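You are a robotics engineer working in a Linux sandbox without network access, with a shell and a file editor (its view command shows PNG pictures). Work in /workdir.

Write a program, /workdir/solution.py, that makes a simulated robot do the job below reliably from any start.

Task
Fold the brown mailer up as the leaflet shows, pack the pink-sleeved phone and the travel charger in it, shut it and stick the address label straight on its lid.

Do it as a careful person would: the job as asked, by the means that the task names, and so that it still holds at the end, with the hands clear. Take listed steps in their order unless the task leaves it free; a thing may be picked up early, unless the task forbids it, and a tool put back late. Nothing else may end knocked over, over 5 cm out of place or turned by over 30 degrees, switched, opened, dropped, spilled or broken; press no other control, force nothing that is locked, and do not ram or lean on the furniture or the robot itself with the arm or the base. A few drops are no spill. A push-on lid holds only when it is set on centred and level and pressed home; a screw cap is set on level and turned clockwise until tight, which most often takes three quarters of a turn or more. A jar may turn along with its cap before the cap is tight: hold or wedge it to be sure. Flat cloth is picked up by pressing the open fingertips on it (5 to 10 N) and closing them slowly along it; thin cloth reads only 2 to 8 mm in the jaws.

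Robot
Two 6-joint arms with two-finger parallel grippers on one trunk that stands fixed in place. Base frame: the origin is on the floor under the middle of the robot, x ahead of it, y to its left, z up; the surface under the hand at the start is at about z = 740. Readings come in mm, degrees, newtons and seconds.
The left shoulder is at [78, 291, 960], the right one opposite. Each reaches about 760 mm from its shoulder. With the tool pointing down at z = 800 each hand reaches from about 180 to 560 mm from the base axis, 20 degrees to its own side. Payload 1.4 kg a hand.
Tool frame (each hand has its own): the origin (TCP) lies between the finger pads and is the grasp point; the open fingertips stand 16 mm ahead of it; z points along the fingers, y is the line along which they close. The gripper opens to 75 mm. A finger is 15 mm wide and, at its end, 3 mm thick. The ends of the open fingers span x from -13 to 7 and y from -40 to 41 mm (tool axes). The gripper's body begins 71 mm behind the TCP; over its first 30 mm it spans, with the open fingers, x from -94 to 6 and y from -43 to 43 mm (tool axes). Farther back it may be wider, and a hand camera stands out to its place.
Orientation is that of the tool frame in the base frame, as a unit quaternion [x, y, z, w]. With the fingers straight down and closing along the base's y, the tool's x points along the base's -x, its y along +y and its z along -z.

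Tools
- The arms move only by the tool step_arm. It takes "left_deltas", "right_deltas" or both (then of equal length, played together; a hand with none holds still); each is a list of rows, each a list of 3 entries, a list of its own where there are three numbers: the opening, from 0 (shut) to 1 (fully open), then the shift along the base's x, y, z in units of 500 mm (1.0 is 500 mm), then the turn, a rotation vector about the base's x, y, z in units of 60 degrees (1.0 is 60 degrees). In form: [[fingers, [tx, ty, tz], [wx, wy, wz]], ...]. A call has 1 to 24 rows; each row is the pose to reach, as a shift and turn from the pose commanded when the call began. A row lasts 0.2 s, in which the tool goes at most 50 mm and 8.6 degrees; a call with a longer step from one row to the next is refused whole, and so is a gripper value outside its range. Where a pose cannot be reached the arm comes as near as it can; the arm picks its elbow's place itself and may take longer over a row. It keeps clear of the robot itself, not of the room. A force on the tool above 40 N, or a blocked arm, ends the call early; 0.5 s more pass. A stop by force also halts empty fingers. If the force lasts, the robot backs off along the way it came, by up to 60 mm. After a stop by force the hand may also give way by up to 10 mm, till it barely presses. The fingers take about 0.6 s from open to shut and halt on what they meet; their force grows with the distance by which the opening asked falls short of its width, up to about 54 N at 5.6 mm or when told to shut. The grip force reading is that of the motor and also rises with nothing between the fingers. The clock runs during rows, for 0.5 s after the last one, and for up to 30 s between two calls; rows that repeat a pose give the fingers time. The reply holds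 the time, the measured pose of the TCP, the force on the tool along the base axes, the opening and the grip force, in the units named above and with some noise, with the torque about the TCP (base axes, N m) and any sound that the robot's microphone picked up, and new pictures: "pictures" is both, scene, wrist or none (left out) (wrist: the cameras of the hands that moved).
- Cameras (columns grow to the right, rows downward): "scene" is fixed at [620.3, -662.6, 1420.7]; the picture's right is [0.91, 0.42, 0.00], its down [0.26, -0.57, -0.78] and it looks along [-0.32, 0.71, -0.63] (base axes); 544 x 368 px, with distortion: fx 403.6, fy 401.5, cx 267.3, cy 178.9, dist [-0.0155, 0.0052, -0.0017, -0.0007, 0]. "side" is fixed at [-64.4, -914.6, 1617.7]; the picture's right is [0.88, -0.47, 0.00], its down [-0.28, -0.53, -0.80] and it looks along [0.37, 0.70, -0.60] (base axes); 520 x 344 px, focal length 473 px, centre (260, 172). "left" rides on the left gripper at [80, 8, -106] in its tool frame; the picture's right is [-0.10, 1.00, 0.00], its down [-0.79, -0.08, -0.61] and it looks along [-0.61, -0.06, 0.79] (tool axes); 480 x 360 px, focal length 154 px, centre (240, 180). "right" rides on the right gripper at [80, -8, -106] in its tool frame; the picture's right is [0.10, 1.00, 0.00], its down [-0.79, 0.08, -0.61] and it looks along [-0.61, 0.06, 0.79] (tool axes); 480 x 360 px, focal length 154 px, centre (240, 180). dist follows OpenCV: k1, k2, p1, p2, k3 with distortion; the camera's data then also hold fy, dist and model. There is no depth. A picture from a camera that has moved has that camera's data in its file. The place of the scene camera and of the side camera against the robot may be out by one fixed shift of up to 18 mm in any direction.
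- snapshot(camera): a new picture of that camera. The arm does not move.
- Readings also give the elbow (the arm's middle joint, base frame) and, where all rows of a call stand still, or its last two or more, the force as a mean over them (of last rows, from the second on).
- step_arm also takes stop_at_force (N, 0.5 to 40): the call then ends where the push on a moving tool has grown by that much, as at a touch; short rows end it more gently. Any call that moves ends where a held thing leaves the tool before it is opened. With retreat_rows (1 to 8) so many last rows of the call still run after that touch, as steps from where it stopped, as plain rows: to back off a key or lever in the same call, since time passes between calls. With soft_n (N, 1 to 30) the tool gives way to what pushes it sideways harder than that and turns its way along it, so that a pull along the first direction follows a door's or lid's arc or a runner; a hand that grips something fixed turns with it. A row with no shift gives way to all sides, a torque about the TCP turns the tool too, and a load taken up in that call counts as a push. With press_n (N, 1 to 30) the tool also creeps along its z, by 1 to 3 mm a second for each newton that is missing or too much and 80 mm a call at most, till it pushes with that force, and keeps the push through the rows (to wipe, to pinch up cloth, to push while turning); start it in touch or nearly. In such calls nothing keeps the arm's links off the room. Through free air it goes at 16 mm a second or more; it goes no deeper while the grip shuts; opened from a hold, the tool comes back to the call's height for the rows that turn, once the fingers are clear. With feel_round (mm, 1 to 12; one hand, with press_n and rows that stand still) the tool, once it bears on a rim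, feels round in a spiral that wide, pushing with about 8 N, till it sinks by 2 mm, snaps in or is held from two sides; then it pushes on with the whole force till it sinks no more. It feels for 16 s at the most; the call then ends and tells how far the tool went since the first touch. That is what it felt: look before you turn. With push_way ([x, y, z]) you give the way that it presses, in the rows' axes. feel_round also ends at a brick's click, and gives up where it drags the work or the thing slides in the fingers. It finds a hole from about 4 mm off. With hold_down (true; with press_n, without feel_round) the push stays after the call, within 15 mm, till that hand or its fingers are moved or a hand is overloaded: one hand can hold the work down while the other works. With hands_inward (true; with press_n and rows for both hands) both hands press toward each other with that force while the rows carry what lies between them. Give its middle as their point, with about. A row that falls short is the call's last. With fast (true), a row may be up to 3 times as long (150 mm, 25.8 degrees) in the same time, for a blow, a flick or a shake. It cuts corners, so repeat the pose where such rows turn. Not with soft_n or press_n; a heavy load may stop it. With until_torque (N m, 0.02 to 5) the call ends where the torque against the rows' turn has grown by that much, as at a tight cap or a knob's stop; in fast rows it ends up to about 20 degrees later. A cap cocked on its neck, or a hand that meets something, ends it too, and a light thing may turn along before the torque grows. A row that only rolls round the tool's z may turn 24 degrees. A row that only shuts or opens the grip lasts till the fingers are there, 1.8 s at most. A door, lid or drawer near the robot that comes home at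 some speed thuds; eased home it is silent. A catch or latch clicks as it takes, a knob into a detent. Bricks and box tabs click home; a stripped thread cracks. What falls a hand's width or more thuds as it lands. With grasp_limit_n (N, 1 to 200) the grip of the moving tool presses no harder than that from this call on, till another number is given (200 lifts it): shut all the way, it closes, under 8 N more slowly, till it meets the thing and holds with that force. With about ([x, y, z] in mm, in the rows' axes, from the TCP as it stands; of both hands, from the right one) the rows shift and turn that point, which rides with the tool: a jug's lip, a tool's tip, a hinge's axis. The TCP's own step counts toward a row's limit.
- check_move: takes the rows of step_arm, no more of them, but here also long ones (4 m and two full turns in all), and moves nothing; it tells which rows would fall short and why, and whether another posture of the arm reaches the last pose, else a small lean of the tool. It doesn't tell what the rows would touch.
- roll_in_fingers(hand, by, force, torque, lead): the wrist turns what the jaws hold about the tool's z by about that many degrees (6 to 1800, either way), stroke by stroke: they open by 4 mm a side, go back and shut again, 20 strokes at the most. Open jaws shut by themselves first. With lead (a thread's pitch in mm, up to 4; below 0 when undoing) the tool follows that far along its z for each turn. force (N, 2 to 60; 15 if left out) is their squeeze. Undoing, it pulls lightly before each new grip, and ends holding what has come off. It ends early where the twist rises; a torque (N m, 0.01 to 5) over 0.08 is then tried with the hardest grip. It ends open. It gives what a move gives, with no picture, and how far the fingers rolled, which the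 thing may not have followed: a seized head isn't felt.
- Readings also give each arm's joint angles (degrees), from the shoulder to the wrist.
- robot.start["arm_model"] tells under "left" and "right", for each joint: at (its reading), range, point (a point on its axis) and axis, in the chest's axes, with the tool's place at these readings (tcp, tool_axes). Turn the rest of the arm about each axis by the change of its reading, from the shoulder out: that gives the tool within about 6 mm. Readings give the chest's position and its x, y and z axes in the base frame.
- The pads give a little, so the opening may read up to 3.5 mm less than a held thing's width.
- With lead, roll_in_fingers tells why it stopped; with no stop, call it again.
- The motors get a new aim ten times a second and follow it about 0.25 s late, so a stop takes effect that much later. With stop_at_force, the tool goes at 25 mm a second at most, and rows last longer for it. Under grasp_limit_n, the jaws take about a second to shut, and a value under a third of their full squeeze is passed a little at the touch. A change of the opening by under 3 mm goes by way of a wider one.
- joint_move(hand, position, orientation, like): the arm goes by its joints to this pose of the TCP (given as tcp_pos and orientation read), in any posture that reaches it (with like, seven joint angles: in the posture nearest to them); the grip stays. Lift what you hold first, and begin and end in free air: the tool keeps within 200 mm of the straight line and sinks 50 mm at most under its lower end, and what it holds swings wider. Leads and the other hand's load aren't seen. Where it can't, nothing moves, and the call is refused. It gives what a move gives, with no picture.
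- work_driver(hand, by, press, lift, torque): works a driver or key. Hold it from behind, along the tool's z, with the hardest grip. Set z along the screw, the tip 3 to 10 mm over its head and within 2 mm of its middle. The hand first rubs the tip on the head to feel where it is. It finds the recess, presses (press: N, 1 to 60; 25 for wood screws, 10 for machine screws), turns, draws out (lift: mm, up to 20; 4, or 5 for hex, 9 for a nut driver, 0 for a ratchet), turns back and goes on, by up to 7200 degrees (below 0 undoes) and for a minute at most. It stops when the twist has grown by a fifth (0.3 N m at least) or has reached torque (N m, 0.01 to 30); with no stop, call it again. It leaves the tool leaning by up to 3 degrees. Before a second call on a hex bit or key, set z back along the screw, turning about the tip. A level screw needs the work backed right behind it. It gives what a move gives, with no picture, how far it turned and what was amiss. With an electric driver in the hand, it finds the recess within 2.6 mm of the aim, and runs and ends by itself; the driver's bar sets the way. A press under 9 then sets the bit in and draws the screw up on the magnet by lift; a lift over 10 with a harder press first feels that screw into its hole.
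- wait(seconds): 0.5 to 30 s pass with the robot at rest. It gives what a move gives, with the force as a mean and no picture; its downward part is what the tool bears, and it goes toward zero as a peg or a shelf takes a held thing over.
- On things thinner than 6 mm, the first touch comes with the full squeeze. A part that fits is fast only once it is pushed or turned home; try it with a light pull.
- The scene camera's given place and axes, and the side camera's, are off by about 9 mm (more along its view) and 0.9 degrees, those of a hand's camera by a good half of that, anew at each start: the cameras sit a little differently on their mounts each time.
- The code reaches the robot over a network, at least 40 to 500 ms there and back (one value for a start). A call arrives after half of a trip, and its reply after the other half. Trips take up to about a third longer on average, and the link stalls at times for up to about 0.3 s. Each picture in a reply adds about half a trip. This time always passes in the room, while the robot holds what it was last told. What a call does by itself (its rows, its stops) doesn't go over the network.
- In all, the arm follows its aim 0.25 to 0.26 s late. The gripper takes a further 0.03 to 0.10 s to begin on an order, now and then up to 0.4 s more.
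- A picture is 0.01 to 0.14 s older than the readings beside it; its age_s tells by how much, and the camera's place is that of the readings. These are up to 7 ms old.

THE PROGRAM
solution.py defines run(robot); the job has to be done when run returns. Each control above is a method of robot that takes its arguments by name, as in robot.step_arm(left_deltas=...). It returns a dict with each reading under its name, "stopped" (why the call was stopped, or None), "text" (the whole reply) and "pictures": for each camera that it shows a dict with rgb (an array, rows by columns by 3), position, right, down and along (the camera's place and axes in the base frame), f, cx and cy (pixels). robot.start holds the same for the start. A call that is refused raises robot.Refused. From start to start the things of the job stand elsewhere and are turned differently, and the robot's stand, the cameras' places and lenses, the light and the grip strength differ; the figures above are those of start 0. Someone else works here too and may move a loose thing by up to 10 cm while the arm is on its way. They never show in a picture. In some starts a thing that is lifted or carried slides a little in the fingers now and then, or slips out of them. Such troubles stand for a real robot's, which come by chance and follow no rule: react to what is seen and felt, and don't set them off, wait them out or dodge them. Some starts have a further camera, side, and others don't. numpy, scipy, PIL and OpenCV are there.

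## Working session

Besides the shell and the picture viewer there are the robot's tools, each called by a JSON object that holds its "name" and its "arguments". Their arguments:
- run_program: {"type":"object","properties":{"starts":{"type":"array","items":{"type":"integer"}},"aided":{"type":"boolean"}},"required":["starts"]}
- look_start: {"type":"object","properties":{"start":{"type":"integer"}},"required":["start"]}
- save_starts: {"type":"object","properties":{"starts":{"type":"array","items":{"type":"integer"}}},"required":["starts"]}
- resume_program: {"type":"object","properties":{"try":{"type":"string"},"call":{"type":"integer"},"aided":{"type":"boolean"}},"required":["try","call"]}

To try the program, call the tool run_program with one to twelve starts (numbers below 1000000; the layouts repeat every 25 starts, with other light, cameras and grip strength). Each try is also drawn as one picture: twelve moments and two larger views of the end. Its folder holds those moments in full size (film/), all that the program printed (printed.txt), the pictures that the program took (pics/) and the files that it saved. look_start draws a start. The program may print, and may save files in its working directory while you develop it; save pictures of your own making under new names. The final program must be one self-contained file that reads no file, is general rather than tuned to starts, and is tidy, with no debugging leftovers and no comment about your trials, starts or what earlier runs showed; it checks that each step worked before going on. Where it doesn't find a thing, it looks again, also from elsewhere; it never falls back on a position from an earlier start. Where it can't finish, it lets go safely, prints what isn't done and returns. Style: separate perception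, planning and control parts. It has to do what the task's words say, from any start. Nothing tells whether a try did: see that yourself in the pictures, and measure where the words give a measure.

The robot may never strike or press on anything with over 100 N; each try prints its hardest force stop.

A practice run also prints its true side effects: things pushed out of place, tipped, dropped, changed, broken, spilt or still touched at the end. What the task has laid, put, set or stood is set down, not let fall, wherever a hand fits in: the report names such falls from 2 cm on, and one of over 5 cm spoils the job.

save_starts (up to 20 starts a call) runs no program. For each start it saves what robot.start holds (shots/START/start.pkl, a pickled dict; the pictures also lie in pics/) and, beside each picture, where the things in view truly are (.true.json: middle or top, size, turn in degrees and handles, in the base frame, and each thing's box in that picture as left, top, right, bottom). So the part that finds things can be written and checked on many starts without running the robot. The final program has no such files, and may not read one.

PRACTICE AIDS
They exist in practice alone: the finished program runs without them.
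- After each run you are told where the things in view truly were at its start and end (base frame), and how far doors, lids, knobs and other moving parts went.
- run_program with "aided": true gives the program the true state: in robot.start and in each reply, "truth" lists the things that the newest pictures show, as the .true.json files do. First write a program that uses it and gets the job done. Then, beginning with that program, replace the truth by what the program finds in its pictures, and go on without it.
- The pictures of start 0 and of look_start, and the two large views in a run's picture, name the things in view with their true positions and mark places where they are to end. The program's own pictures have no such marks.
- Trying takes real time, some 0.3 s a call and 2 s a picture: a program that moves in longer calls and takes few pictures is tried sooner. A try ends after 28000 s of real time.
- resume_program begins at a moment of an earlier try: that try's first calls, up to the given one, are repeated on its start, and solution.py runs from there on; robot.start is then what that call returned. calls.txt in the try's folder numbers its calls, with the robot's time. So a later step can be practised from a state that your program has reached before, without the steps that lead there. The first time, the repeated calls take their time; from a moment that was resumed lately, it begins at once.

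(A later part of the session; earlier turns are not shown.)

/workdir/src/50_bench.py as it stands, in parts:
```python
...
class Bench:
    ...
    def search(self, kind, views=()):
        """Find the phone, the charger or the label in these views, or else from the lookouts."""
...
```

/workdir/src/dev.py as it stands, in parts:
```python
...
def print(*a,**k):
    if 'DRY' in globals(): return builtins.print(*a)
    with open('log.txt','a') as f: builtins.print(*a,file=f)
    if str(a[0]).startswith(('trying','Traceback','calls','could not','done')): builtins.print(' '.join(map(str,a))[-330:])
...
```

```bash
cd /workdir && cat src/50_bench.py src/00_head.py
```

```text
# ============================================================================ the bench

class Bench:
    """What is known about the things, how to find them, and how to get a hand about among them."""

    def __init__(self, robot):
        self.rig = Rig(robot)
        self.mailer = Mailer((400, 0, FACING_ROBOT))
        self.things = {}
        self.barred = []        # fingertip poses below which the left hand turned out not to reach
        self.locked = set()     # sides whose walls are pressed home
        self.table = self.feeder = self.scene_pose = None

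    def at(self, side, *where, gap=None, step=FAST, push=(0, 0, 0), **turns):
        """A stop for the hand on this side, given in the mailer's frame (see stance)."""
        pose = self.mailer.pose
        force = pose[:3, :3] @ (side * push[0], push[1], push[2])
        return Stop(pose @ stance(side, *where, **turns), gap, step, force)

    def furniture(self):
        """The robot's stand and the room's wall along the table's left edge."""
        return [ROBOT_STAND] + ([block(shift(500, self.table.left + 205, 0), 2000, 400, 2000)] if self.table else [])

    def router(self, side, gap=None):
        hand, other = self.rig[SIDE_HAND[side]], self.rig[SIDE_HAND[-side]]
        slabs = [Slab(frame, PANELS[name].outline, CARD) for name, frame in self.mailer.frames().items()] + self.furniture()
        if self.feeder is not None:
            slabs.append(block(self.feeder @ shift(0, -12, 0), FEEDER_SIZE[0], FEEDER_SIZE[1] + 24, FEEDER_SIZE[2]))
        return Router(hand, other, slabs, max(hand.gap, gap or 0), rz(FACING_ROBOT)[:3, :3] * (side, 1, 1))

    def travel(self, side, stop, *then, **options):
        """Bring a hand to a stop through free air, round whatever is in the way, and on through further stops."""
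        if self.rig[SIDE_HAND[side]].astray:
            self.rig.anchor(SIDE_HAND[side])
        router = self.router(side, stop.gap)
        way = [stop._replace(pose=pose) for pose in router.route(stop.pose)]
        if router.lack > 3: print('   tight route', side, round(router.lack)) #dev
        self.rig.move({SIDE_HAND[side]: way + list(then)}, **options)

    def leeway(self, side, poses):
        """Degrees that the joints have to spare in these fingertip poses; less if furniture is near."""
        hand = self.rig[SIDE_HAND[side]]
        q, least = hand.plan, np.inf
        for pose in poses:
            q, miss = hand.arm.reach(pose, q)
            if miss > 1:
                return -np.inf
            centres, radii = balls(hand.arm, q, OPEN)
            room = min(np.min(slab.distance(centres) - radii) for slab in self.furniture())
            least = min(least, np.abs(q - hand.arm.limits).min(), room + 8)
        return least

    def park(self, *sides, y=None):
        """Bring hands to where they see the mailer and are out of its way, as it lies or once it lies at y."""
        y = np.clip(self.mailer.place[1] if y is None else y, -60, 170)
        for side in sides:
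            pose = on_table(400, y, FACING_ROBOT) @ stance(side, 210, -40, 150, 10, 5, 10)
            hand = self.rig[SIDE_HAND[side]]
            if hand.astray or np.abs(difference(pose, hand.goal)).max() > 20:
                self.travel(side, Stop(pose))

    def back_off(self):
        """After trouble: let go of the card and draw both hands back, up and apart.

        Fingers that press on the base go straight up, so as not to bend the walls round them.
        """
        def let_go(side, here):
            return [here] + [here._replace(gap=None if inside[side] else max(self.rig[SIDE_HAND[side]].gap, 26))] * 2

        def withdraw(side, here):
            return raised(here, 70) if inside[side] else backed(here, 30)

        def part(side, here):
            return here._replace(pose=shift(0, -25 * side, 50) @ here.pose)

        inside = {side: self.rig[name].gap < 1.2 and np.all(np.abs(apply(inv(self.mailer.pose), self.rig[name].place)) < (85, 45, 20))
                  for side, name in SIDE_HAND.items()}
        for stage in (let_go, withdraw, part):
            for side, name in SIDE_HAND.items():
                with suppress(Trouble):
                    self.rig.move({name: stage(side, Stop(self.rig[name].pose, None, BRISK))})
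        for name in HANDS:
            self.rig.anchor(name)

    def lookouts(self, side):
        """Views of one hand's half of the table from one place after another."""
        for x, out, pitch in LOOKOUTS:
            self.travel(side, Stop(on_table(x, 0, FACING_ROBOT) @ stance(side, out, 0, 240, 0, pitch), OPEN))
            yield self.rig.look(SIDE_HAND[side])

    def search(self, kind, views=()):
        """Find the phone, the charger or the label in these views, or else from the lookouts."""
        side = 1 if kind is LABEL else -1
        for view in chain(views, self.lookouts(side), self.lookouts(-side)):
            fit = find_thing(view, kind)
            if fit:
                self.things[kind] = fit.model
                print('   found', kind.name, fit.model.place, fit.inliers, round(fit.score, 2)) #dev
                return fit.model
        raise Trouble(f"the {kind.name} is nowhere to be seen")

    def search_mailer(self):
        """Find the mailer wherever it lies: with the fixed camera, or else from the lookouts."""
        scene = self.rig.look("scene")
        if self.scene_pose is not None:
            scene.pose, scene.slack = self.scene_pose, scene.slack / 10
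        for view in chain([scene], self.lookouts(-1), self.lookouts(1)):
            fit = find_mailer(view, self.mailer)
            if fit:
                self.mailer = fit.model
                print('   found mailer', view.name, fit.model.place, fit.inliers) #dev
                return
        raise Trouble("the mailer is nowhere to be seen")

    def inspect(self, *choices):
        """Look at the mailer from both sides: where it lies, and which of each list of folds it shows."""
        for _ in range(3):
            self.park(-1, 1)
            views = [self.rig.look(name) for name in HANDS]
            fit = read_mailer(views, self.mailer, choices)
            tell_fit(self, fit) #dev
            if fit.inliers > 90 and fit.share > 0.7:
                self.mailer = fit.model
                return views
            self.search_mailer()
        raise Trouble("the mailer does not look as it should")

    def note_feeder(self, label):
        self.feeder = on_table(*label.place) @ shift(0, FEEDER_BEHIND, 0)

    def survey(self):
        """Find the things, learn each arm's errors from its views of the flat blank, and map the table."""
        x, out, pitch = LOOKOUTS[0]
        self.rig.move({name: Stop(on_table(x, 0, FACING_ROBOT) @ stance(side, out, 0, 240, 0, pitch), OPEN)
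                       for side, name in SIDE_HAND.items()})
        for _ in range(3):
            self.search_mailer()
            views = self.calibrate(1) + self.calibrate(-1)
            self.centre_on_arms(views)
            high = [next(self.lookouts(side)) for side in SIDE_HAND]
            fits = [Fit([view], self.mailer, (10, 10, 3)) for view in high]
            print('   check', [(f.model.place - self.mailer.place, f.inliers) for f in fits]) #dev
            if all(fit.inliers > 80 and np.abs(fit.model.place - self.mailer.place).max() < 5 for fit in fits):
                break
        else:
            raise Trouble("the arms' views of the blank do not agree")
        self.note_feeder(self.search(LABEL, high[1:]))
        goods = [self.search(kind, high[:1]) for kind in (PHONE, CHARGER)]
        scene = self.rig.look("scene")
        if align(scene, self.mailer) is not None:
            self.scene_pose = scene.pose
            views.append(scene)
        self.table = Table(views + high, self.mailer, goods)

    def calibrate(self, side):
        """Learn one arm's errors from its views of the flat blank; returns those views."""
        hand, sightings = self.rig[SIDE_HAND[side]], []

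        def sight(view):
            covariance = align(view, self.mailer) if view.name == hand.name else None
            if covariance is not None:
                sightings.append((view.q, view.read, view, covariance))
            return view

        overviews = map(sight, self.lookouts(side))
        if self.feeder is None:
            self.note_feeder(self.search(LABEL, overviews))
        else:
            next(overviews)
        middle = on_table(400, np.clip(work_line(self.feeder), -40, 50), FACING_ROBOT)
        for where in CALIBRATION_STANCES:
            self.travel(side, Stop(middle @ stance(side, *where), OPEN))
            sight(self.rig.look(hand.name))
        views = [view for _, _, view, _ in sightings]
        if len(views) >= 5:
            misses = hand.arm.calibrate(sightings, find_fingertips(views))
            hand.goal = hand.arm.tip(hand.plan)
            print('   misses', misses, hand.arm.errors) #dev
        self.travel(side, Stop(on_table(340, 0, FACING_ROBOT) @ stance(side, 210, 0, 240, 0, 14)))
        return views

    def centre_on_arms(self, views):
        """Shift all that is known so that the arms, not the fixed camera, stand where they are said to."""
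        offset = np.mean([hand.arm.errors[6:8] for hand in self.rig.hands.values()], axis=0)
        back = shift(*-offset, 0)
        self.mailer.place[:2] -= offset
        self.feeder = back @ self.feeder
        for hand in self.rig.hands.values():
            hand.arm.set_errors(hand.arm.errors - np.r_[np.zeros(6), offset, np.zeros(10)])
            hand.goal = back @ hand.goal
        for view in views:
            view.pose = back @ view.pose
"""Fold a roll-end mailer, pack a phone and a charger in it, shut it and label it.

Parts: geometry, models of the things, perception, arm control, planning, the job's steps.
Units are mm and degrees. Poses are 4x4 matrices. The mailer's own frame has its origin on the
table under the middle of the base, u toward its right side wall, v toward the lid, z up.
"""
import re
from collections import namedtuple
from contextlib import contextmanager, suppress
from itertools import chain

import cv2
import numpy as np
from scipy.optimize import least_squares
from scipy.spatial.transform import Rotation

# ============================================================================ geometry

TABLE_Z = 740.0
STAND_FRONT = 175.0         # the robot's own stand reaches this far ahead
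HANDS = ("left", "right")
SIDE_HAND = {-1: "left", 1: "right"}


def sind(a):
    return np.sin(np.radians(a))


def cosd(a):
    return np.cos(np.radians(a))


def wrap(angle, period=360.0):
    return (angle + period / 2) % period - period / 2


def unit(v):
    v = np.asarray(v, float)
    return v / np.maximum(np.linalg.norm(v, axis=-1, keepdims=True), 1e-12)


def turn(vector):
    """Pose that turns by a rotation vector."""
    pose = np.eye(4)
    pose[:3, :3] = cv2.Rodrigues(np.radians(np.asarray(vector, float)))[0]
    return pose


def turn_of(pose):
    return np.degrees(cv2.Rodrigues(np.ascontiguousarray(pose[:3, :3]))[0][:, 0])


def rx(a):
    return turn((a, 0, 0))


def ry(a):
    return turn((0, a, 0))


def rz(a):
    return turn((0, 0, a))


def shift(x, y, z):
    pose = np.eye(4)
    pose[:3, 3] = x, y, z
    return pose


def inv(pose):
    out = np.eye(4)
    out[:3, :3] = pose[:3, :3].T
    out[:3, 3] = -pose[:3, :3].T @ pose[:3, 3]
    return out


def apply(pose, points):
    return np.asarray(points, float) @ pose[:3, :3].T + pose[:3, 3]


def on_table(x, y, yaw):
    return shift(x, y, TABLE_Z) @ rz(yaw)


def yaw_of(pose):
    return np.degrees(np.arctan2(pose[1, 0], pose[0, 0]))


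def rectangle(length, width, x=0.0, y=0.0):
    return np.array([(-1, -1, 0), (1, -1, 0), (1, 1, 0), (-1, 1, 0)]) * (length / 2, width / 2, 0) + (x, y, 0)


def nudge(error, about):
    """Pose change made of a shift error[:3] and a turn error[3:] about a point."""
    return shift(*(about + error[:3])) @ turn(error[3:]) @ shift(*-about)
```

```bash
cd /workdir && cat src/30_arm.py src/dev.py src/x31.py
```

```text
# ============================================================================ arm control

JOINTS = [0, 1, 3, 4, 5, 6]                                     # the third reading is a fixed joint
COMPLIANCE = np.array([0.72, 0.72, 0.72, 5.4, 5.4, 5.4])        # motor control, degrees per N m
FLEX = np.array([0.05, 0.05, 0.05, 0.75, 0.75, 0.75])           # beyond the motor, degrees per N m
SAG = np.array([0.0, 0.13, 0.05, 0.9, 0.85, 0.0])               # the same under the gripper's own weight
FRICTION = np.array([0.18, 0.45, 0.42, 0.28, 0.3, 0.3])         # degrees by which a joint trails
TIP = shift(4.5, 0, 17.5)                                       # between the fingertips, in the tool frame
OPEN = 75.0
FAST, BRISK, SLOW = 40.0, 15.0, 5.0                             # mm per row

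Stop = namedtuple("Stop", "pose gap step push", defaults=(None, FAST, (0, 0, 0)))
Stop.__doc__ = "A fingertip pose to reach, the opening, the pace, and the force (N) to exert there."


class Trouble(Exception):
    """A step did not go as planned."""


class OutOfReach(Trouble):
    """A hand could not get to a pose."""


def raised(stop, height):
    return stop._replace(pose=shift(0, 0, height) @ stop.pose)


def backed(stop, distance):
    """The stop moved back along the fingers."""
    return stop._replace(pose=stop.pose @ shift(0, 0, -distance))


def blend(a, b, share):
    pose = turn(share * turn_of(b @ inv(a))) @ a
    pose[:3, 3] = a[:3, 3] + share * (b[:3, 3] - a[:3, 3])
    return pose


def difference(a, b):
    """Shift and turn that lead from pose b to pose a."""
    return np.concatenate([a[:3, 3] - b[:3, 3], turn_of(a @ inv(b))])


class Arm:
    """Kinematics of one arm, both as its motors read them and as calibrated."""

    SLACK = np.array([3.0] * 6 + [20, 20, 6, 0.4, 1.2, 1.5] + [5, 5, 6, 0.5, 0.4, 0.4])

    def __init__(self, hand, start):
        model = start["arm_model"][hand]
        chest = shift(*start["chest position"])
        chest[:3, :3] = Rotation.from_matrix(np.transpose(start["chest axes"])).as_matrix()
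        self.hand = hand
        self.zero = np.array(model["at"])[JOINTS]
        self.limits = np.array(model["range"])[JOINTS].T
        self.points = apply(chest, np.array(model["point"])[JOINTS])
        self.axes = unit(np.array(model["axis"])[JOINTS]) @ chest[:3, :3].T
        self.tool = shift(*model["tcp"])
        self.tool[:3, :3] = Rotation.from_matrix(np.transpose(model["tool_axes"])).as_matrix()
        self.tool = chest @ self.tool
        self.set_errors(np.zeros(18))

    def set_errors(self, errors):
        """Joint offsets, the error of the arm's foot and that of the camera's mount."""
        self.errors = errors
        self.foot = nudge(errors[6:12], self.points[0])
        self.mount = nudge(errors[12:], np.zeros(3))

    def chain(self, q):
        """Tool pose as read, with each joint's place and axis."""
        pose, points, axes = np.eye(4), np.empty((6, 3)), np.empty((6, 3))
        for k in range(6):
            points[k], axes[k] = pose[:3, :3] @ self.points[k] + pose[:3, 3], pose[:3, :3] @ self.axes[k]
            step = turn(self.axes[k] * (q[k] - self.zero[k]))
            step[:3, 3] = self.points[k] - step[:3, :3] @ self.points[k]
            pose = pose @ step
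        return pose @ self.tool, points, axes

    def levers(self, q):
        """Joint torques (N m) per newton on the fingertip, one row for each joint."""
        pose, points, axes = self.chain(q)
        return np.cross(axes, (pose @ TIP)[:3, 3] - points) / 1000

    def tip(self, q, load=0.0):
        """True fingertip pose at these motor angles, with `load` as outer torques on the joints."""
        pose, points, axes = self.chain(q)
        weight = np.cross(axes, apply(pose, (0, 0, -80)) - points)[:, 2] * -0.008
        return self.foot @ self.chain(q + self.errors[:6] + SAG * weight + FLEX * load)[0] @ TIP

    def camera(self, q, read):
        """True pose of the hand's camera, given its pose as read."""
        return self.tip(q) @ inv(self.chain(q)[0] @ TIP) @ read @ self.mount

    def solve(self, goal, q, forward=None):
        """Motor angles near q that give this fingertip pose, and how far they miss it."""
        forward = forward or self.tip
        for _ in range(25):
            miss = difference(goal, forward(q))
            if np.abs(miss).max() < 0.05:
                break
            pose, points, axes = self.chain(q)
            slope = np.vstack([np.radians(np.cross(axes, (pose @ TIP)[:3, 3] - points)).T, axes.T])
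            change = np.linalg.solve(slope.T @ slope + 0.002 * np.eye(6), slope.T @ miss)
            q = np.clip(q + change * min(1, 30 / np.abs(change).max()), *self.limits)
        return q, np.abs(miss).max()

    def reach(self, goal, q):
        """Like solve, but with the wrist free to turn the other way round."""
        seeds = [q] + [np.r_[q[:3], 30, 90, roll] for roll in (-90, 0, 90)]
        for seed in seeds:
            found, miss = self.solve(goal, seed)
            if miss < 1:
                break
        return found, miss

    def calibrate(self, sightings, fingertips):
        """Fit the errors to camera poses found in pictures and to the fingertips seen in them.

        A sighting is (motor angles, camera pose as read, view with the pose found, its covariance).
        """
        q, read, view, _ = sightings[0]
        nominal = inv(self.chain(q)[0]) @ read
        floor = np.diag([0.6 ** 2] * 3 + [0.2 ** 2] * 3)
        weights = [np.linalg.cholesky(np.linalg.inv(cover + floor)).T for *_, cover in sightings]

        def misses(errors):
            self.set_errors(errors)
            out = []
            for (q, read, view, _), weight in zip(sightings, weights):
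                change = view.pose @ inv(self.camera(q, read))
                out.append(weight @ np.concatenate([apply(change, view.pivot) - view.pivot, turn_of(change)]))
            return np.array(out)

        def residuals(errors):
            seen = misses(errors).ravel()
            tips = (view.project(SEEN_FINGERTIPS, nominal @ self.mount) - fingertips) / 0.5
            return np.concatenate([seen, tips.ravel(), errors / self.SLACK])

        errors = self.errors
        for loss in ("soft_l1", "cauchy"):
            errors = least_squares(residuals, errors, loss=loss, f_scale=2.0, x_scale=self.SLACK, ftol=1e-4).x
        return np.sqrt(np.mean(misses(errors) ** 2, axis=1))


class Hand:
    """What one arm was told and what it reads."""

    def __init__(self, name, start):
        self.name, self.arm = name, Arm(name, start)
        self.read(start)
        self.opening = self.gap
        self.forget_aim()

    def read(self, reply):
        pose = shift(*reply[f"{self.name}_tcp_pos"])
        pose[:3, :3] = Rotation.from_quat(reply[f"{self.name}_orientation"]).as_matrix()
        q = np.array(reply[f"{self.name}_joint angles"])[JOINTS]
        self.q = self.arm.solve(pose @ TIP, q, lambda a: self.arm.chain(a)[0] @ TIP)[0]
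        self.gap, self.grip = reply[f"{self.name}_finger_gap"], reply[f"{self.name}_grip_force"]

    def forget_aim(self):
        """Take the motors' aim to be where they stand, which is only roughly so."""
        self.aim, self.plan, self.lead, self.trim = self.q.copy(), self.q.copy(), np.zeros(6), np.zeros(6)
        self.goal, self.push, self.astray = self.arm.tip(self.q), np.zeros(3), True

    @property
    def load(self):
        """Outer torques on the joints."""
        return (self.q - self.aim + FRICTION * self.lead + self.trim) / COMPLIANCE

    @property
    def pose(self):
        return self.arm.tip(self.q, self.load)

    @property
    def place(self):
        return self.pose[:3, 3]

    @property
    def lag(self):
        return np.linalg.norm(self.place - self.goal[:3, 3])

    @property
    def force(self):
        """Force that the fingertip exerts, from how far the joints trail their aim."""
        weight = COMPLIANCE / FRICTION
        return -np.linalg.lstsq(self.arm.levers(self.q) * weight[:, None], self.load * weight, rcond=None)[0]

    def rows(self, stops):
        """Aims and openings, row by row, that lead through these stops."""
        rows, goal, push, plan, lead, opening = [], self.goal, self.push, self.plan, self.lead, self.opening
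        if any(stop.step >= FAST for stop in stops):
            self.trim = np.zeros(6)
        for stop in stops:
            way = difference(stop.pose, goal)
            travel = np.linalg.norm(way[:3]) + 4 * np.linalg.norm(stop.push - push)
            count = int(max(1, np.ceil(travel / stop.step), np.ceil(np.linalg.norm(way[3:]) / 7)))
            for share in np.arange(1, count + 1) / count:
                force = push + share * (stop.push - push)
                torque = self.arm.levers(plan) @ force
                q, miss = self.arm.solve(blend(goal, stop.pose, share), plan, lambda a: self.arm.tip(a, -torque))
                if miss > 3:
                    raise Trouble(f"the {self.name} hand cannot reach {np.round(stop.pose[:3, 3])}")
                lead, plan = np.clip(lead + (q - plan) / 0.1, -1, 1), q
                aim = np.clip(q + FRICTION * lead + self.trim + COMPLIANCE * torque, *self.arm.limits)
                gap = opening if stop.gap is None else opening + share * (stop.gap - opening)
                strain = np.linalg.norm(difference(self.arm.chain(aim)[0], self.arm.chain(q)[0])[:3])
                straining = strain > 75 and np.linalg.norm(stop.push) > np.linalg.norm(push)
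                rows += self.bridge(rows[-1][0] if rows else self.aim, aim, gap, SLOW if straining else 48)
            goal, push, opening = stop.pose, np.array(stop.push, float), rows[-1][1]
        return rows, (goal, push, plan, lead)

    def bridge(self, last, aim, gap, stride):
        """Rows that lead from one aim to the next in steps that the robot accepts and that do not shake the arm."""
        leap = difference(self.arm.chain(aim)[0], self.arm.chain(last)[0])
        parts = int(max(np.linalg.norm(leap[:3]) / stride, np.linalg.norm(leap[3:]) / 8.3, np.abs(aim - last)[:3].max() / 9)) + 1
        return [(last + (aim - last) * (k + 1) / parts, gap) for k in range(parts)]

    def resume(self, rows):
        """Rows that take up these again after a halt, which put the motors' aim where they stand."""
        self.aim, self.astray = self.q.copy(), True
        return self.bridge(self.aim, *rows[0], SLOW) + rows[1:]

    def deltas(self, rows):
        start = self.arm.chain(self.aim)[0]
        ways = [difference(self.arm.chain(aim)[0], start) for aim, _ in rows]
        return [[float(np.clip(gap / OPEN, 0, 1)), (way[:3] / 500).tolist(), (way[3:] / 60).tolist()]
                for way, (_, gap) in zip(ways, rows)]


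class Rig:
    """Both hands and the cameras."""

    def __init__(self, robot):
        self.robot = robot
        self.hands = {name: Hand(name, robot.start) for name in HANDS}
        self.clicks, self.resting = 0, True

    def __getitem__(self, name):
        return self.hands[name]

    def _take(self, reply):
        for hand in self.hands.values():
            hand.read(reply)
        self.clicks += reply["text"].count("click")
        self.resting = False
        return reply

    def move(self, paths, carrying=False):
        """Lead each hand named in `paths` through its stop or list of stops."""
        plans = {name: self[name].rows([s] if isinstance(s, Stop) else s) for name, s in paths.items()}
        tracks = {name: rows for name, (rows, _) in plans.items()}
        while tracks:
            tracks = self._play(tracks, carrying)
        for name, (_, end) in plans.items():
            hand = self[name]
            hand.goal, hand.push, hand.plan, hand.lead = end

    def _play(self, tracks, carrying):
        """Run as many rows as one call takes and return the rest.

        Both arms halt when something leaves the fingers. That is trouble only while carrying.
        """
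        count = min(24, max(map(len, tracks.values())))
        part = {name: (rows + rows[-1:] * count)[:count] for name, rows in tracks.items()}
        try:
            reply = self._take(self.robot.step_arm(**{f"{name}_deltas": self[name].deltas(rows) for name, rows in part.items()}))
        except self.robot.Refused as refusal:
            raise Trouble(f"a move was refused: {refusal}") from refusal
        for name, rows in part.items():
            self[name].aim, self[name].opening = rows[-1]
        lost = re.search(r"row (\d+).*held thing left", reply["text"])
        if lost and not carrying:
            rest = {name: rows[int(lost.group(1)):] or rows[-1:] for name, rows in tracks.items()}
            return {name: hand.resume(rest.get(name, [(hand.aim, hand.opening)])) for name, hand in self.hands.items()}
        if reply["stopped"] or "short" in reply["text"] or "reach" in reply["text"]:
            for name in HANDS if reply["stopped"] else part:
                self[name].forget_aim()
            raise Trouble(reply["stopped"]) if reply["stopped"] else OutOfReach("a hand fell short of its goal")
        return {name: rows[count:] for name, rows in tracks.items() if rows[count:]}

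    def anchor(self, name):
        """In free air: give the motors an aim that is known exactly."""
        hand = self[name]
        pose = hand.arm.chain(hand.q)[0]
        with suppress(self.robot.Refused):
            reply = self.robot.joint_move(hand=name, position=pose[:3, 3].tolist(),
                                          orientation=Rotation.from_matrix(pose[:3, :3]).as_quat().tolist())
            hand.forget_aim()
            hand.astray = False
            self._take(reply)

    def settle(self, *names, within=1.2):
        """In free air: make up for what the joints' friction left undone."""
        for _ in range(3):
            off = [self[name] for name in names if self[name].lag > within]
            for hand in off:
                short = hand.plan - hand.q
                onward = (hand.aim - hand.q) * np.sign(short) > 0.6 * FRICTION
                needed = np.abs(short) > 0.06
                hand.trim = np.where(needed, np.where(onward, hand.trim + short, 0), hand.trim)
                hand.lead = np.where(needed & ~onward, np.sign(short), hand.lead)
            if off:
                self.move({hand.name: Stop(hand.goal, step=SLOW) for hand in off})

    def rest(self):
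        """Wait till the arms have stopped swinging."""
        for _ in range(4):
            if not self.resting:
                before = [hand.q for hand in self.hands.values()]
                self._take(self.robot.wait(seconds=0.5))
                self.resting = np.abs(np.subtract([hand.q for hand in self.hands.values()], before)).max() < 0.4

    def look(self, name):
        """A new picture of one camera."""
        self.rest()
        picture = self.robot.snapshot(camera=name)["pictures"][name]
        view = View(name, picture)
        if name in HANDS:
            hand = self[name]
            view.read, view.q = view.pose, hand.q
            view.pose = hand.arm.camera(hand.q, view.read)
            view.pivot, view.slack = hand.place, np.array([1.2] * 3 + [0.3] * 3)
        return view


import pickle, base64, zlib, time
np.set_printoptions(precision=1,suppress=True,linewidth=200)
QUIET=()
import builtins,sys as _sys
def print(*a,**k):
    if 'DRY' in globals(): return builtins.print(*a)
    with open('log.txt','a') as f: builtins.print(*a,file=f)
    if str(a[0]).startswith(('trying','Traceback','calls','could not','done')): builtins.print(' '.join(map(str,a))[-330:])
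class Spy:
    def __init__(s,robot):
        s.r=robot;s.start=robot.start;s.Refused=robot.Refused;s.log=[];s.truth={};s.n=N0;s.tag='';s.rig=None;s.shown={};s.all=False;s.note('start',{},robot.start)
    def note(s,f,k,o):
        for t in (o.get('truth') or []): s.truth[t['name']]=t;t['n']=s.n
        s.log.append(dict(f=f,n=s.n,tag=s.tag,o=o))
    def __getattr__(s,f):
        def call(**k):
            s.n+=1;o=getattr(s.r,f)(**k);s.note(f,k,o)
            extra=[l for l in o['text'].split('\n') if l and not l.startswith(('stops so','t:','left_','right_','chest','left joints','right joints','truth','picture'))]
            if extra and f!='snapshot': print('  #%d'%s.n,f,' / '.join(extra)[:220])
            return o
        return call
    def box(s):
        b=s.truth['brown mailer'];return [*b['centre'][:2],b['yaw']]
    def angles(s):
        sh=lambda n:''.join(w[0] for w in n.split()[2:]) if n!='brown mailer lid' else 'lid'
        b=s.truth.get('brown mailer',{})
        w='%.0f,%.0f,%.0f %.0f t%s '%(*b['centre'],b['yaw'],b.get('tilt'));old=s.shown.get('box');s.shown['box']=w
        return (w if w!=old else '')+' '.join('%s=%.0f'%(sh(n),t['now']) for n,t in s.truth.items() if 'now' in t and t.get('n')==s.n and (s.all and abs(t['now'])>2 or abs(t['now']-s.shown.get(n,0))>1.5) and not s.shown.update({n:t['now']}))
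def checkpoint(job,name):
    r=job.rig.robot;job.rig.robot=None
    def plain(x):
        if isinstance(x,Kind): return ('@K',x.name)
        if isinstance(x,dict): return {plain(k):plain(v) for k,v in x.items()}
        if isinstance(x,Table): return ('@','Table',dict(x.__dict__,room=np.minimum(x.room,255).astype(np.uint8)))
        if type(x).__module__==Rig.__module__ and hasattr(x,'__dict__') and not isinstance(x,tuple): return ('@',type(x).__name__,plain(x.__dict__))
        return x
    pickle.dump(dict(n=r.n,job=plain(job),truth=r.truth),open(f'cp_{name}.pkl','wb'));job.rig.robot=r
    print('CP',name,r.n)
def restore(spy,state=None):
    def build(x):
        if isinstance(x,dict): return {build(k):build(v) for k,v in x.items()}
        if isinstance(x,tuple) and len(x)==2 and isinstance(x[0],str) and x[0]=='@K': return globals()[x[1].upper()]
        if isinstance(x,tuple) and len(x)==3 and isinstance(x[0],str) and x[0]=='@':
            o=object.__new__(globals()[x[1]]);o.__dict__.update(build(x[2]));return o
        return x
    d=pickle.loads(state or zlib.decompress(base64.b64decode(STATE)));job=build(d['job']);job.rig.robot=spy;spy.truth=d['truth']
    job.rig.clicks=0;job.locked=set()
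    for h in job.rig.hands.values(): h.astray=True;h.grip=0
    if getattr(job,'table',None): job.table.room=job.table.room.astype(np.float32)
    if not hasattr(job,'feeder'): t=spy.truth['label feeder'];job.feeder=on_table(*t['centre'][:2],t['yaw']);job.things={};job.table=None
    return job
def tell(job,tag,*names,pic=None):
    r=job.rig.robot;r.tag=tag
    if QUIET and tag not in QUIET: return
    r.all=bool(pic)
    if pic: [r.snapshot(camera=c) for c in pic.split()]
    B=inv(job.mailer.pose);s=tag
    for h in names:
        H=job.rig[h];s+=f' {h[0]}{apply(B,H.place)} e{B[:3,:3]@(H.place-H.goal[:3,3])} F{B[:3,:3]@H.force} g{H.gap:.0f}'
    x=''
    for sd in ('left','right'):
        o,p,q=[r.truth.get(f'brown mailer {sd} {n}',{}).get('now',0) for n in ('outer wall','wall top','inner wall')]
        if o+p+q>230 and names and names[0]==sd and tag in ('squeezed','light','eased','open','p5','p18'): x+=' TAB u%.2f z%.2f'%(98.2+58.1*cosd(o)+6.8*cosd(o+p)+59*cosd(o+p+q),1.5+58.1*sind(o)+6.8*sind(o+p)+59*sind(o+p+q))
    print(' '.join(s.replace('[ ','[').split()),'|',r.angles()+x)
    r.log[-1]['tips']={h:(job.rig[h].pose,job.rig[h].gap) for h in HANDS}
NAMES={'front':'front wall','back':'back wall','lid':'lid','tuck':'tuck flap'}
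for sd,w in SIDE_HAND.items(): NAMES.update({('front_ear',sd):w+' front ear',('back_ear',sd):w+' back ear',('wing',sd):w+' lid wing',('outer',sd):w+' outer wall',('top',sd):w+' wall top',('inner',sd):w+' inner wall'})
def tell_fit(job,fit):
    r=job.rig.robot;m=fit.model;s='FIT#%d %s in%d sh%.2f fo%.2f '%(r.n,m.place,fit.inliers,fit.share,fit.found);r.log[-1]['fit']=(m.place.copy(),dict(m.folds),job.mailer.place.copy(),dict(job.mailer.folds))
    if r.truth: s+='d%s '%(m.place-r.box())
    for k,a in m.folds.items():
        t=r.truth.get('brown mailer '+NAMES[k],{}).get('now',a)
        if abs(a-t)>4 or abs(a-job.mailer.folds[k])>7: s+='%s=%.0f(%.0f) '%(''.join(w[0] for w in NAMES[k].split()),a,t)
    print(' '.join(s.split()))
def steps(job,first,last=99):
    for k,(name,step) in enumerate(Job.STEPS):
        if first<=k<=last: print('==',name,'t=%.0f'%(time.time()-T0));ok=any(job.attempt(name,step) for _ in range(2));assert ok;checkpoint(job,str(k))
T0=time.time()
def cheat(job):
    job.mailer.place[:]=job.rig.robot.box()
def sync(job,*hands):
    if 'DRY' in globals(): return
    for h in hands or HANDS: job.rig.anchor(h)
    job.rig.robot.snapshot(camera='scene');cheat(job)
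def run(robot):
    global STATE,N0
    if STATES: q=np.r_[np.array(robot.start['left_joint angles'])[JOINTS],np.array(robot.start['right_joint angles'])[JOINTS]];STATE,N0,_=min(STATES,key=lambda s:np.abs(q-s[2]).sum())
    spy=Spy(robot);t=time.time()
    try: experiment(restore(spy) if STATE else Job(spy),spy)
    except Exception:
        import traceback;e=_sys.exc_info();print('Traceback',*[f'{f.name}:{f.lineno}' for f in traceback.extract_tb(e[2])],repr(e[1]))
    pickle.dump(spy.log,open('log.pkl','wb'));print('calls',spy.n,'real %.0f'%(time.time()-t))
def experiment(job,r):
    steps(job,0 if not STATE else 1)
```

```bash
cd /workdir && grep -n "lifted" runs/082_start*/log.txt | grep -i "ow=\|iw=\|wt=" | cut -c1-200 | head -50; sed -n 1,60p src/40_plan.py
```

```text
runs/082_start0/log.txt:120:lifted l[-152. -9.9 87. ] e[9.8 -5.7 -2.9] F[1.7 -0.4 0.3] g44 | low=39 lwt=12 liw=11
runs/082_start0/log.txt:136:lifted r[149.1 -5.7 92.1] e[-12.8 -1.5 2.2] F[-2. 0.2 -1.3] g44 | row=42 rwt=11 riw=10
runs/082_start12/log.txt:144:lifted l[-151.5 -5.5 88.6] e[10.4 -1.3 -1.3] F[1.5 -0.7 -0. ] g44 | low=40 lwt=11 liw=10
runs/082_start12/log.txt:163:lifted r[152.3 -6.8 87. ] e[-9.5 -2.5 -2.8] F[-1.5 -0.8 0.4] g44 | rwt=11 riw=10 row=39
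runs/082_start33/log.txt:114:lifted l[-151.6 -6.8 88.8] e[10.2 -2.6 -1. ] F[1.7 -0.7 -0.5] g44 | 409,34,741 -92 t0 low=40 lwt=12 liw=11
runs/082_start33/log.txt:130:lifted r[150.6 -7. 89.6] e[-11.2 -2.7 -0.3] F[-2. 0.4 -1.2] g44 | 409,34,741 -92 t0 row=41 rwt=11 riw=10
runs/082_start39/log.txt:111:lifted l[-153.4 -10.5 88.3] e[8.4 -6.3 -1.6] F[2.5 1. -1.8] g44 | liw=11 lwt=12 low=38
runs/082_start39/log.txt:127:lifted r[156.3 -12.4 85.4] e[-5.5 -8.1 -4.5] F[-2.4 0.4 -1.2] g44 | row=37 rwt=12 riw=11
runs/082_start40/log.txt:116:lifted l[-153.6 -7.8 88. ] e[8.2 -3.6 -1.9] F[2.2 -0.7 -0.2] g45 | liw=12 lwt=13 low=37
runs/082_start40/log.txt:132:lifted r[149.9 -6.5 89.3] e[-11.9 -2.3 -0.6] F[-2. 0.2 -0.7] g45 | row=41 rwt=11 riw=10
runs/082_start42/log.txt:110:lifted l[-153.8 -7.2 86.2] e[8. -3. -3.7] F[2.1 -0.5 0.4] g44 | liw=11 lwt=12 low=38
runs/082_start42/log.txt:126:lifted r[147.7 -4.4 91. ] e[-14.2 -0.2 1.1] F[-1.4 -0.2 -0.7] g44 | row=43 rwt=11 riw=10
runs/082_start42/log.txt:128:lifted r[139.7 -7.3 90.1] e[-22.1 -3.1 0.2] F[-0.6 -0.2 0. ] g44 | row=51 rwt=7 riw=6
runs/082_start42/log.txt:130:lifted r[137.7 -8.6 89.3] e[-24.1 -4.4 -0.6] F[-0.8 0. -0.4] g44 | 389,105,741 -91 t0 row=52 rwt=7 riw=6
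runs/082_start43/log.txt:107:lifted l[-151. -4.5 90.1] e[10.8 -0.3 0.2] F[2. -0.2 -0.7] g44 | liw=12 lwt=12 low=40
runs/082_start43/log.txt:124:lifted r[152.8 -7.2 88.4] e[-9. -3. -1.5] F[-2.1 -0. -0.8] g44 | row=40 rwt=12 riw=11
runs/082_start44/log.txt:119:lifted l[-152.6 -9.1 87.7] e[9.2 -4.9 -2.2] F[2. -0.1 -0. ] g44 | low=38 lwt=13 liw=12
runs/082_start44/log.txt:135:lifted r[151.4 -5.3 90.1] e[-10.4 -1. 0.3] F[-2.2 0.1 -1.2] g44 | 397,27,741 -91 t0 riw=10 rwt=11 row=40
runs/082_start45/log.txt:104:lifted l[-151.2 -8.3 89.2] e[10.6 -4.1 -0.7] F[1.8 0.1 -0.7] g44 | liw=11 lwt=12 low=40
runs/082_start45/log.txt:120:lifted r[153.7 -7.2 87.7] e[-8.1 -3. -2.2] F[-1.9 -0.2 -0.7] g44 | row=39 rwt=12 riw=11
runs/082_start47/log.txt:131:lifted l[-151.9 -8.3 89.9] e[9.9 -4.1 -0. ] F[2. 0. -1.5] g44 | 401,28,741 -91 t0 low=40 lwt=11 liw=10
runs/082_start47/log.txt:148:lifted r[149.5 -5.1 90.9] e[-12.3 -0.9 1. ] F[-1.8 0.2 -1.2] g44 | riw=10 rwt=11 row=42
runs/082_start6/log.txt:116:lifted l[-152.2 -6.1 88.9] e[9.7 -1.8 -1. ] F[1.9 -0.3 -0.4] g44 | liw=11 lwt=12 low=40
runs/082_start6/log.txt:134:lifted r[150.1 -6.5 89.4] e[-11.7 -2.3 -0.5] F[-1.6 -0.5 0.6] g44 | row=41 rwt=11 riw=10
runs/082_start7/log.txt:136:lifted l[-151.8 -8.4 86.4] e[10. -4.2 -3.5] F[1.9 -0.9 0.6] g45 | low=38 lwt=12 liw=12
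runs/082_start7/log.txt:156:lifted r[142.6 -3.6 95.3] e[-19.2 0.7 5.4] F[-1.9 0.7 -2.2] g45 | rwt=10 riw=9 row=47
runs/082_start7/log.txt:158:lifted r[140.5 -7.4 89.9] e[-21.3 -3.2 -0. ] F[-0.7 -0. -0.4] g44 | rwt=6 riw=6 row=50
runs/082_start7/log.txt:160:lifted r[138.5 -10. 88.3] e[-23.4 -5.8 -1.6] F[-1.1 0.2 -0.4] g45 | rwt=7 riw=6 row=51


# ============================================================================ planning

UPRIGHT = np.array([[0, -1, 0, 0], [-1, 0, 0, 0], [0, 0, -1, 0], [0, 0, 0, 1.0]])
FINGER = 4.0                # half the thickness of the shut fingertips
FACING_ROBOT = -90.0        # the mailer's yaw with its front wall toward the robot
CARRY_HEIGHT = 95.0         # of the fingertips, to take a thing over the walls
SHOULDERS = np.array([(78, 291), (78, -291)])


def stance(side, u, v, z, heading=0.0, pitch=0.0, roll=0.0, finger=0.0):
    """Fingertip pose in the mailer's frame, given as for its right side and mirrored for the left.

    Upright, the fingers point down and close along u, with the camera toward the front. Roll leans
    the hand outward, pitch leans it to the front, heading turns it so that it looks inward.
    The point given lies `finger` mm from the middle toward the outer finger.
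    """
    return (shift(side * u, v, z) @ rz(side * heading) @ rx(pitch) @ ry(side * roll)
            @ shift(-side * finger, 0, 0) @ UPRIGHT)


def label_stance(v, z, gap, lean, heading, pitch):
    """Fingertip pose that leans toward -v and has the tip of its lower finger at (v, z)."""
    return shift(0, v, z) @ rx(lean) @ shift(0, gap / 2, 0) @ stance(1, 0, 0, 0, heading, pitch)


LABEL_TURNS = [(25, 90, 0), (20, 90, 0), (25, -90, 0), (16, 90, 0), (25, -90, -15), (16, -90, -15)]


def turns_of(pose):
    """Heading, pitch and roll (see stance) of a hand turned this way from upright."""
    return Rotation.from_matrix(pose[:3, :3]).as_euler("ZXY", degrees=True)


LOOKOUTS = [(340, 210, 14), (420, 320, 14), (300, 340, 0), (470, 170, 20)]      # x, distance to the side, pitch
CALIBRATION_STANCES = [        # u, v, z, heading, pitch, roll
    (170, 20, 90, 10, -5, 45), (90, 70, 60, -10, -10, 40), (30, -10, 80, 0, 20, 5), (70, -60, 60, 55, 15, 10),
    (120, -20, 70, 85, -15, -10), (100, -90, 70, 35, 20, 35), (130, -40, 120, -15, 10, 0),
]


def work_line(feeder, room=300, ahead=np.inf):
    """The y at which the mailer is folded: in the middle, but with room for a hand between it and the feeder.

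    Only that part of the feeder counts which is less than `ahead` from the robot.
    """
    corners = apply(feeder, rectangle(*FEEDER_SIZE[:2]))
    rim = np.linspace(corners, np.roll(corners, 1, axis=0)).reshape(-1, 3)
    return np.max(rim[rim[:, 0] < ahead, 1] + room, initial=-10)


class Swing:
    """A spot on a panel's outer face (right side of the mailer) as one crease is folded."""

    def __init__(self, panel, x, y, crease, folds=None):
        self.panel, self.spot, self.crease, self.folds = panel, shift(x, y, -CARD / 2), crease, folds or {}

    def frame(self, angle):
        """The spot's frame: y points away from the panel's crease, z the way that it folds."""
```

```bash
cd /workdir && python3 - <<'E'
import glob,re,numpy as np
for f in sorted(glob.glob('runs/07[2-9]_*/log.txt')+glob.glob('runs/08[0-9]_*/log.txt')):
    for l in open(f):
        if l.startswith('lifted'):
            m=re.search(r'[lr]\[(.*?)\] e\[(.*?)\] F\[(.*?)\]',l)
            p,e,F=[np.array(x.split(),float) for x in m.groups()]
            side=abs(p[1])<30
            if np.linalg.norm(e)>(13 if side else 9): print(f[5:-8],'SIDE' if side else 'ear',round(np.linalg.norm(e)),l.strip()[7:150])
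E
```

```text
072_start3 SIDE 109 r[63.5 3.5 135.7] e[-98.3 7.7 45.8] F[0.5 5.3 -1.4] g44 | bw=84 rlw=53 lid=-1
072_start3 SIDE 103 r[66.3 -3.6 128.1] e[-95.6 0.6 38.2] F[1.4 4.6 1.3] g43 | rlw=54
072_start3 SIDE 106 r[64.4 -1.8 131.7] e[-97.4 2.4 41.9] F[0.7 5.4 -0.4] g44 | rlw=54
073_start11 ear 9 r[121.4 79.5 26. ] e[5.6 -0.7 -7.2] F[-6.3 -0.5 -0.9] g44 | rbe=26
073_start5 SIDE 21 r[141.2 -6. 92.6] e[-20.6 -1.8 2.7] F[-0.2 0.3 -0.7] g45 |
076_start22 ear 22 r[94.6 -79. 36.1] e[-21.3 1.8 2.9] F[-1.9 0.1 0.3] g44 | 379,6,741 -80 t0 rfe=10
076_start22 ear 21 r[94.6 -78.6 34.2] e[-21.2 2.2 1. ] F[-1.8 -0.1 -0.8] g44 | rfe=62
076_start22 ear 27 r[89.5 -75.8 34.6] e[-26.3 4.9 1.4] F[-0.7 -0.2 -0.5] g44 | rfe=66
077_start10 ear 9 r[120.1 76.1 26.4] e[4.2 -4.2 -6.8] F[-6.6 0.2 -0.3] g45 | rbe=24
077_start15 SIDE 20 l[-144. -13.6 86.7] e[17.8 -9.4 -3.2] F[-0.1 -0. 0.8] g44 |
077_start15 SIDE 18 l[-144.2 -8.5 89.9] e[17.7 -4.2 0.1] F[0.4 0.4 -1.7] g43 |
078_start17 ear 11 r[121.7 75. 25.4] e[5.8 -5.3 -7.8] F[-6. -0.2 -0.4] g44 | rbe=25
078_start19 SIDE 13 r[150. -0.8 94.4] e[-11.8 3.4 4.5] F[-2.1 0.7 -3.7] g44 | riw=9 rwt=10 row=42
078_start24 ear 23 r[92.6 -82.4 34.9] e[-23.3 -1.7 1.7] F[-1.6 0.6 1. ] g45 | 397,-2,741 -79 t0 rfe=10
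078_start24 ear 25 r[91. -77.9 33.8] e[-24.8 2.9 0.6] F[-1.1 -0.1 0.2] g44 | rfe=65
078_start24 ear 28 r[88.2 -75.6 35.6] e[-27.7 5.2 2.4] F[-0.7 -0.2 -0.1] g44 | rfe=69
078_start8 ear 9 r[106.8 79.4 32. ] e[-9.1 -0.8 -1.2] F[-4.7 -0.1 -1.2] g44 | 397,31,741 -99 t0 rbe=50
079_start0 ear 10 r[120.4 76.1 25.3] e[4.5 -4.1 -7.9] F[-6.3 -0. -0. ] g45 | rbe=24
079_start11 SIDE 13 r[148.8 -3.8 92. ] e[-13. 0.5 2.1] F[-2. 0.1 -1.2] g45 | row=41 rwt=12 riw=11
079_start5 ear 37 r[79.1 -76. 38.2] e[-36.7 4.8 5. ] F[-0.1 -0.1 -0.6] g45 |
081_start11 SIDE 13 r[148.7 -4. 92.5] e[-13.1 0.3 2.6] F[-2.2 0.1 -1.5] g44 | 396,166,741 -91 t0 row=42 rwt=11 riw=10
081_start12 SIDE 18 l[-147. -13.8 87.5] e[14.8 -9.6 -2.4] F[0.6 0.6 -0.5] g44 |
081_start12 SIDE 17 l[-146.5 -11.8 87.5] e[15.4 -7.6 -2.4] F[0.5 0.5 -1.1] g44 |
081_start12 SIDE 17 l[-147.1 -11.8 88.6] e[14.8 -7.5 -1.3] F[0.7 0.6 -1.6] g44 | 409,-17,741 -92 t0
081_start23 SIDE 21 l[-143.2 -13.3 88.6] e[18.6 -9. -1.3] F[0.2 0.4 -0.9] g44 |
081_start23 SIDE 22 l[-142.5 -14. 86.9] e[19.4 -9.8 -2.9] F[-0.2 -0.3 1. ] g44 |
081_start6 SIDE 17 l[-146. -8.6 90.4] e[15.9 -4.4 0.5] F[0.4 0.3 -1.4] g44 |
081_start6 SIDE 18 l[-144.6 -10.4 89. ] e[17.2 -6.1 -0.9] F[0. 0.1 0.2] g44 |
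081_start6 SIDE 24 l[-138.1 -9.4 89.9] e[23.8 -5.1 0. ] F[-1.2 -0.8 2.7] g44 | 387,-11,741 -91 t0
082_start0 SIDE 13 r[149.1 -5.7 92.1] e[-12.8 -1.5 2.2] F[-2. 0.2 -1.3] g44 | row=42 rwt=11 riw=10
082_start12 ear 12 r[120.5 76.2 23.3] e[4.7 -4.1 -9.9] F[-6. -0.4 0.4] g45 | rbe=22
082_start42 SIDE 14 r[147.7 -4.4 91. ] e[-14.2 -0.2 1.1] F[-1.4 -0.2 -0.7] g44 | row=43 rwt=11 riw=10
082_start42 SIDE 22 r[139.7 -7.3 90.1] e[-22.1 -3.1 0.2] F[-0.6 -0.2 0. ] g44 | row=51 rwt=7 riw=6
082_start42 SIDE 25 r[137.7 -8.6 89.3] e[-24.1 -4.4 -0.6] F[-0.8 0. -0.4] g44 | 389,105,741 -91 t0 row=52 rwt=7 riw=6
082_start7 SIDE 20 r[142.6 -3.6 95.3] e[-19.2 0.7 5.4] F[-1.9 0.7 -2.2] g45 | rwt=10 riw=9 row=47
082_start7 SIDE 22 r[140.5 -7.4 89.9] e[-21.3 -3.2 -0. ] F[-0.7 -0. -0.4] g44 | rwt=6 riw=6 row=50
082_start7 SIDE 24 r[138.5 -10. 88.3] e[-23.4 -5.8 -1.6] F[-1.1 0.2 -0.4] g45 | rwt=7 riw=6 row=51
```

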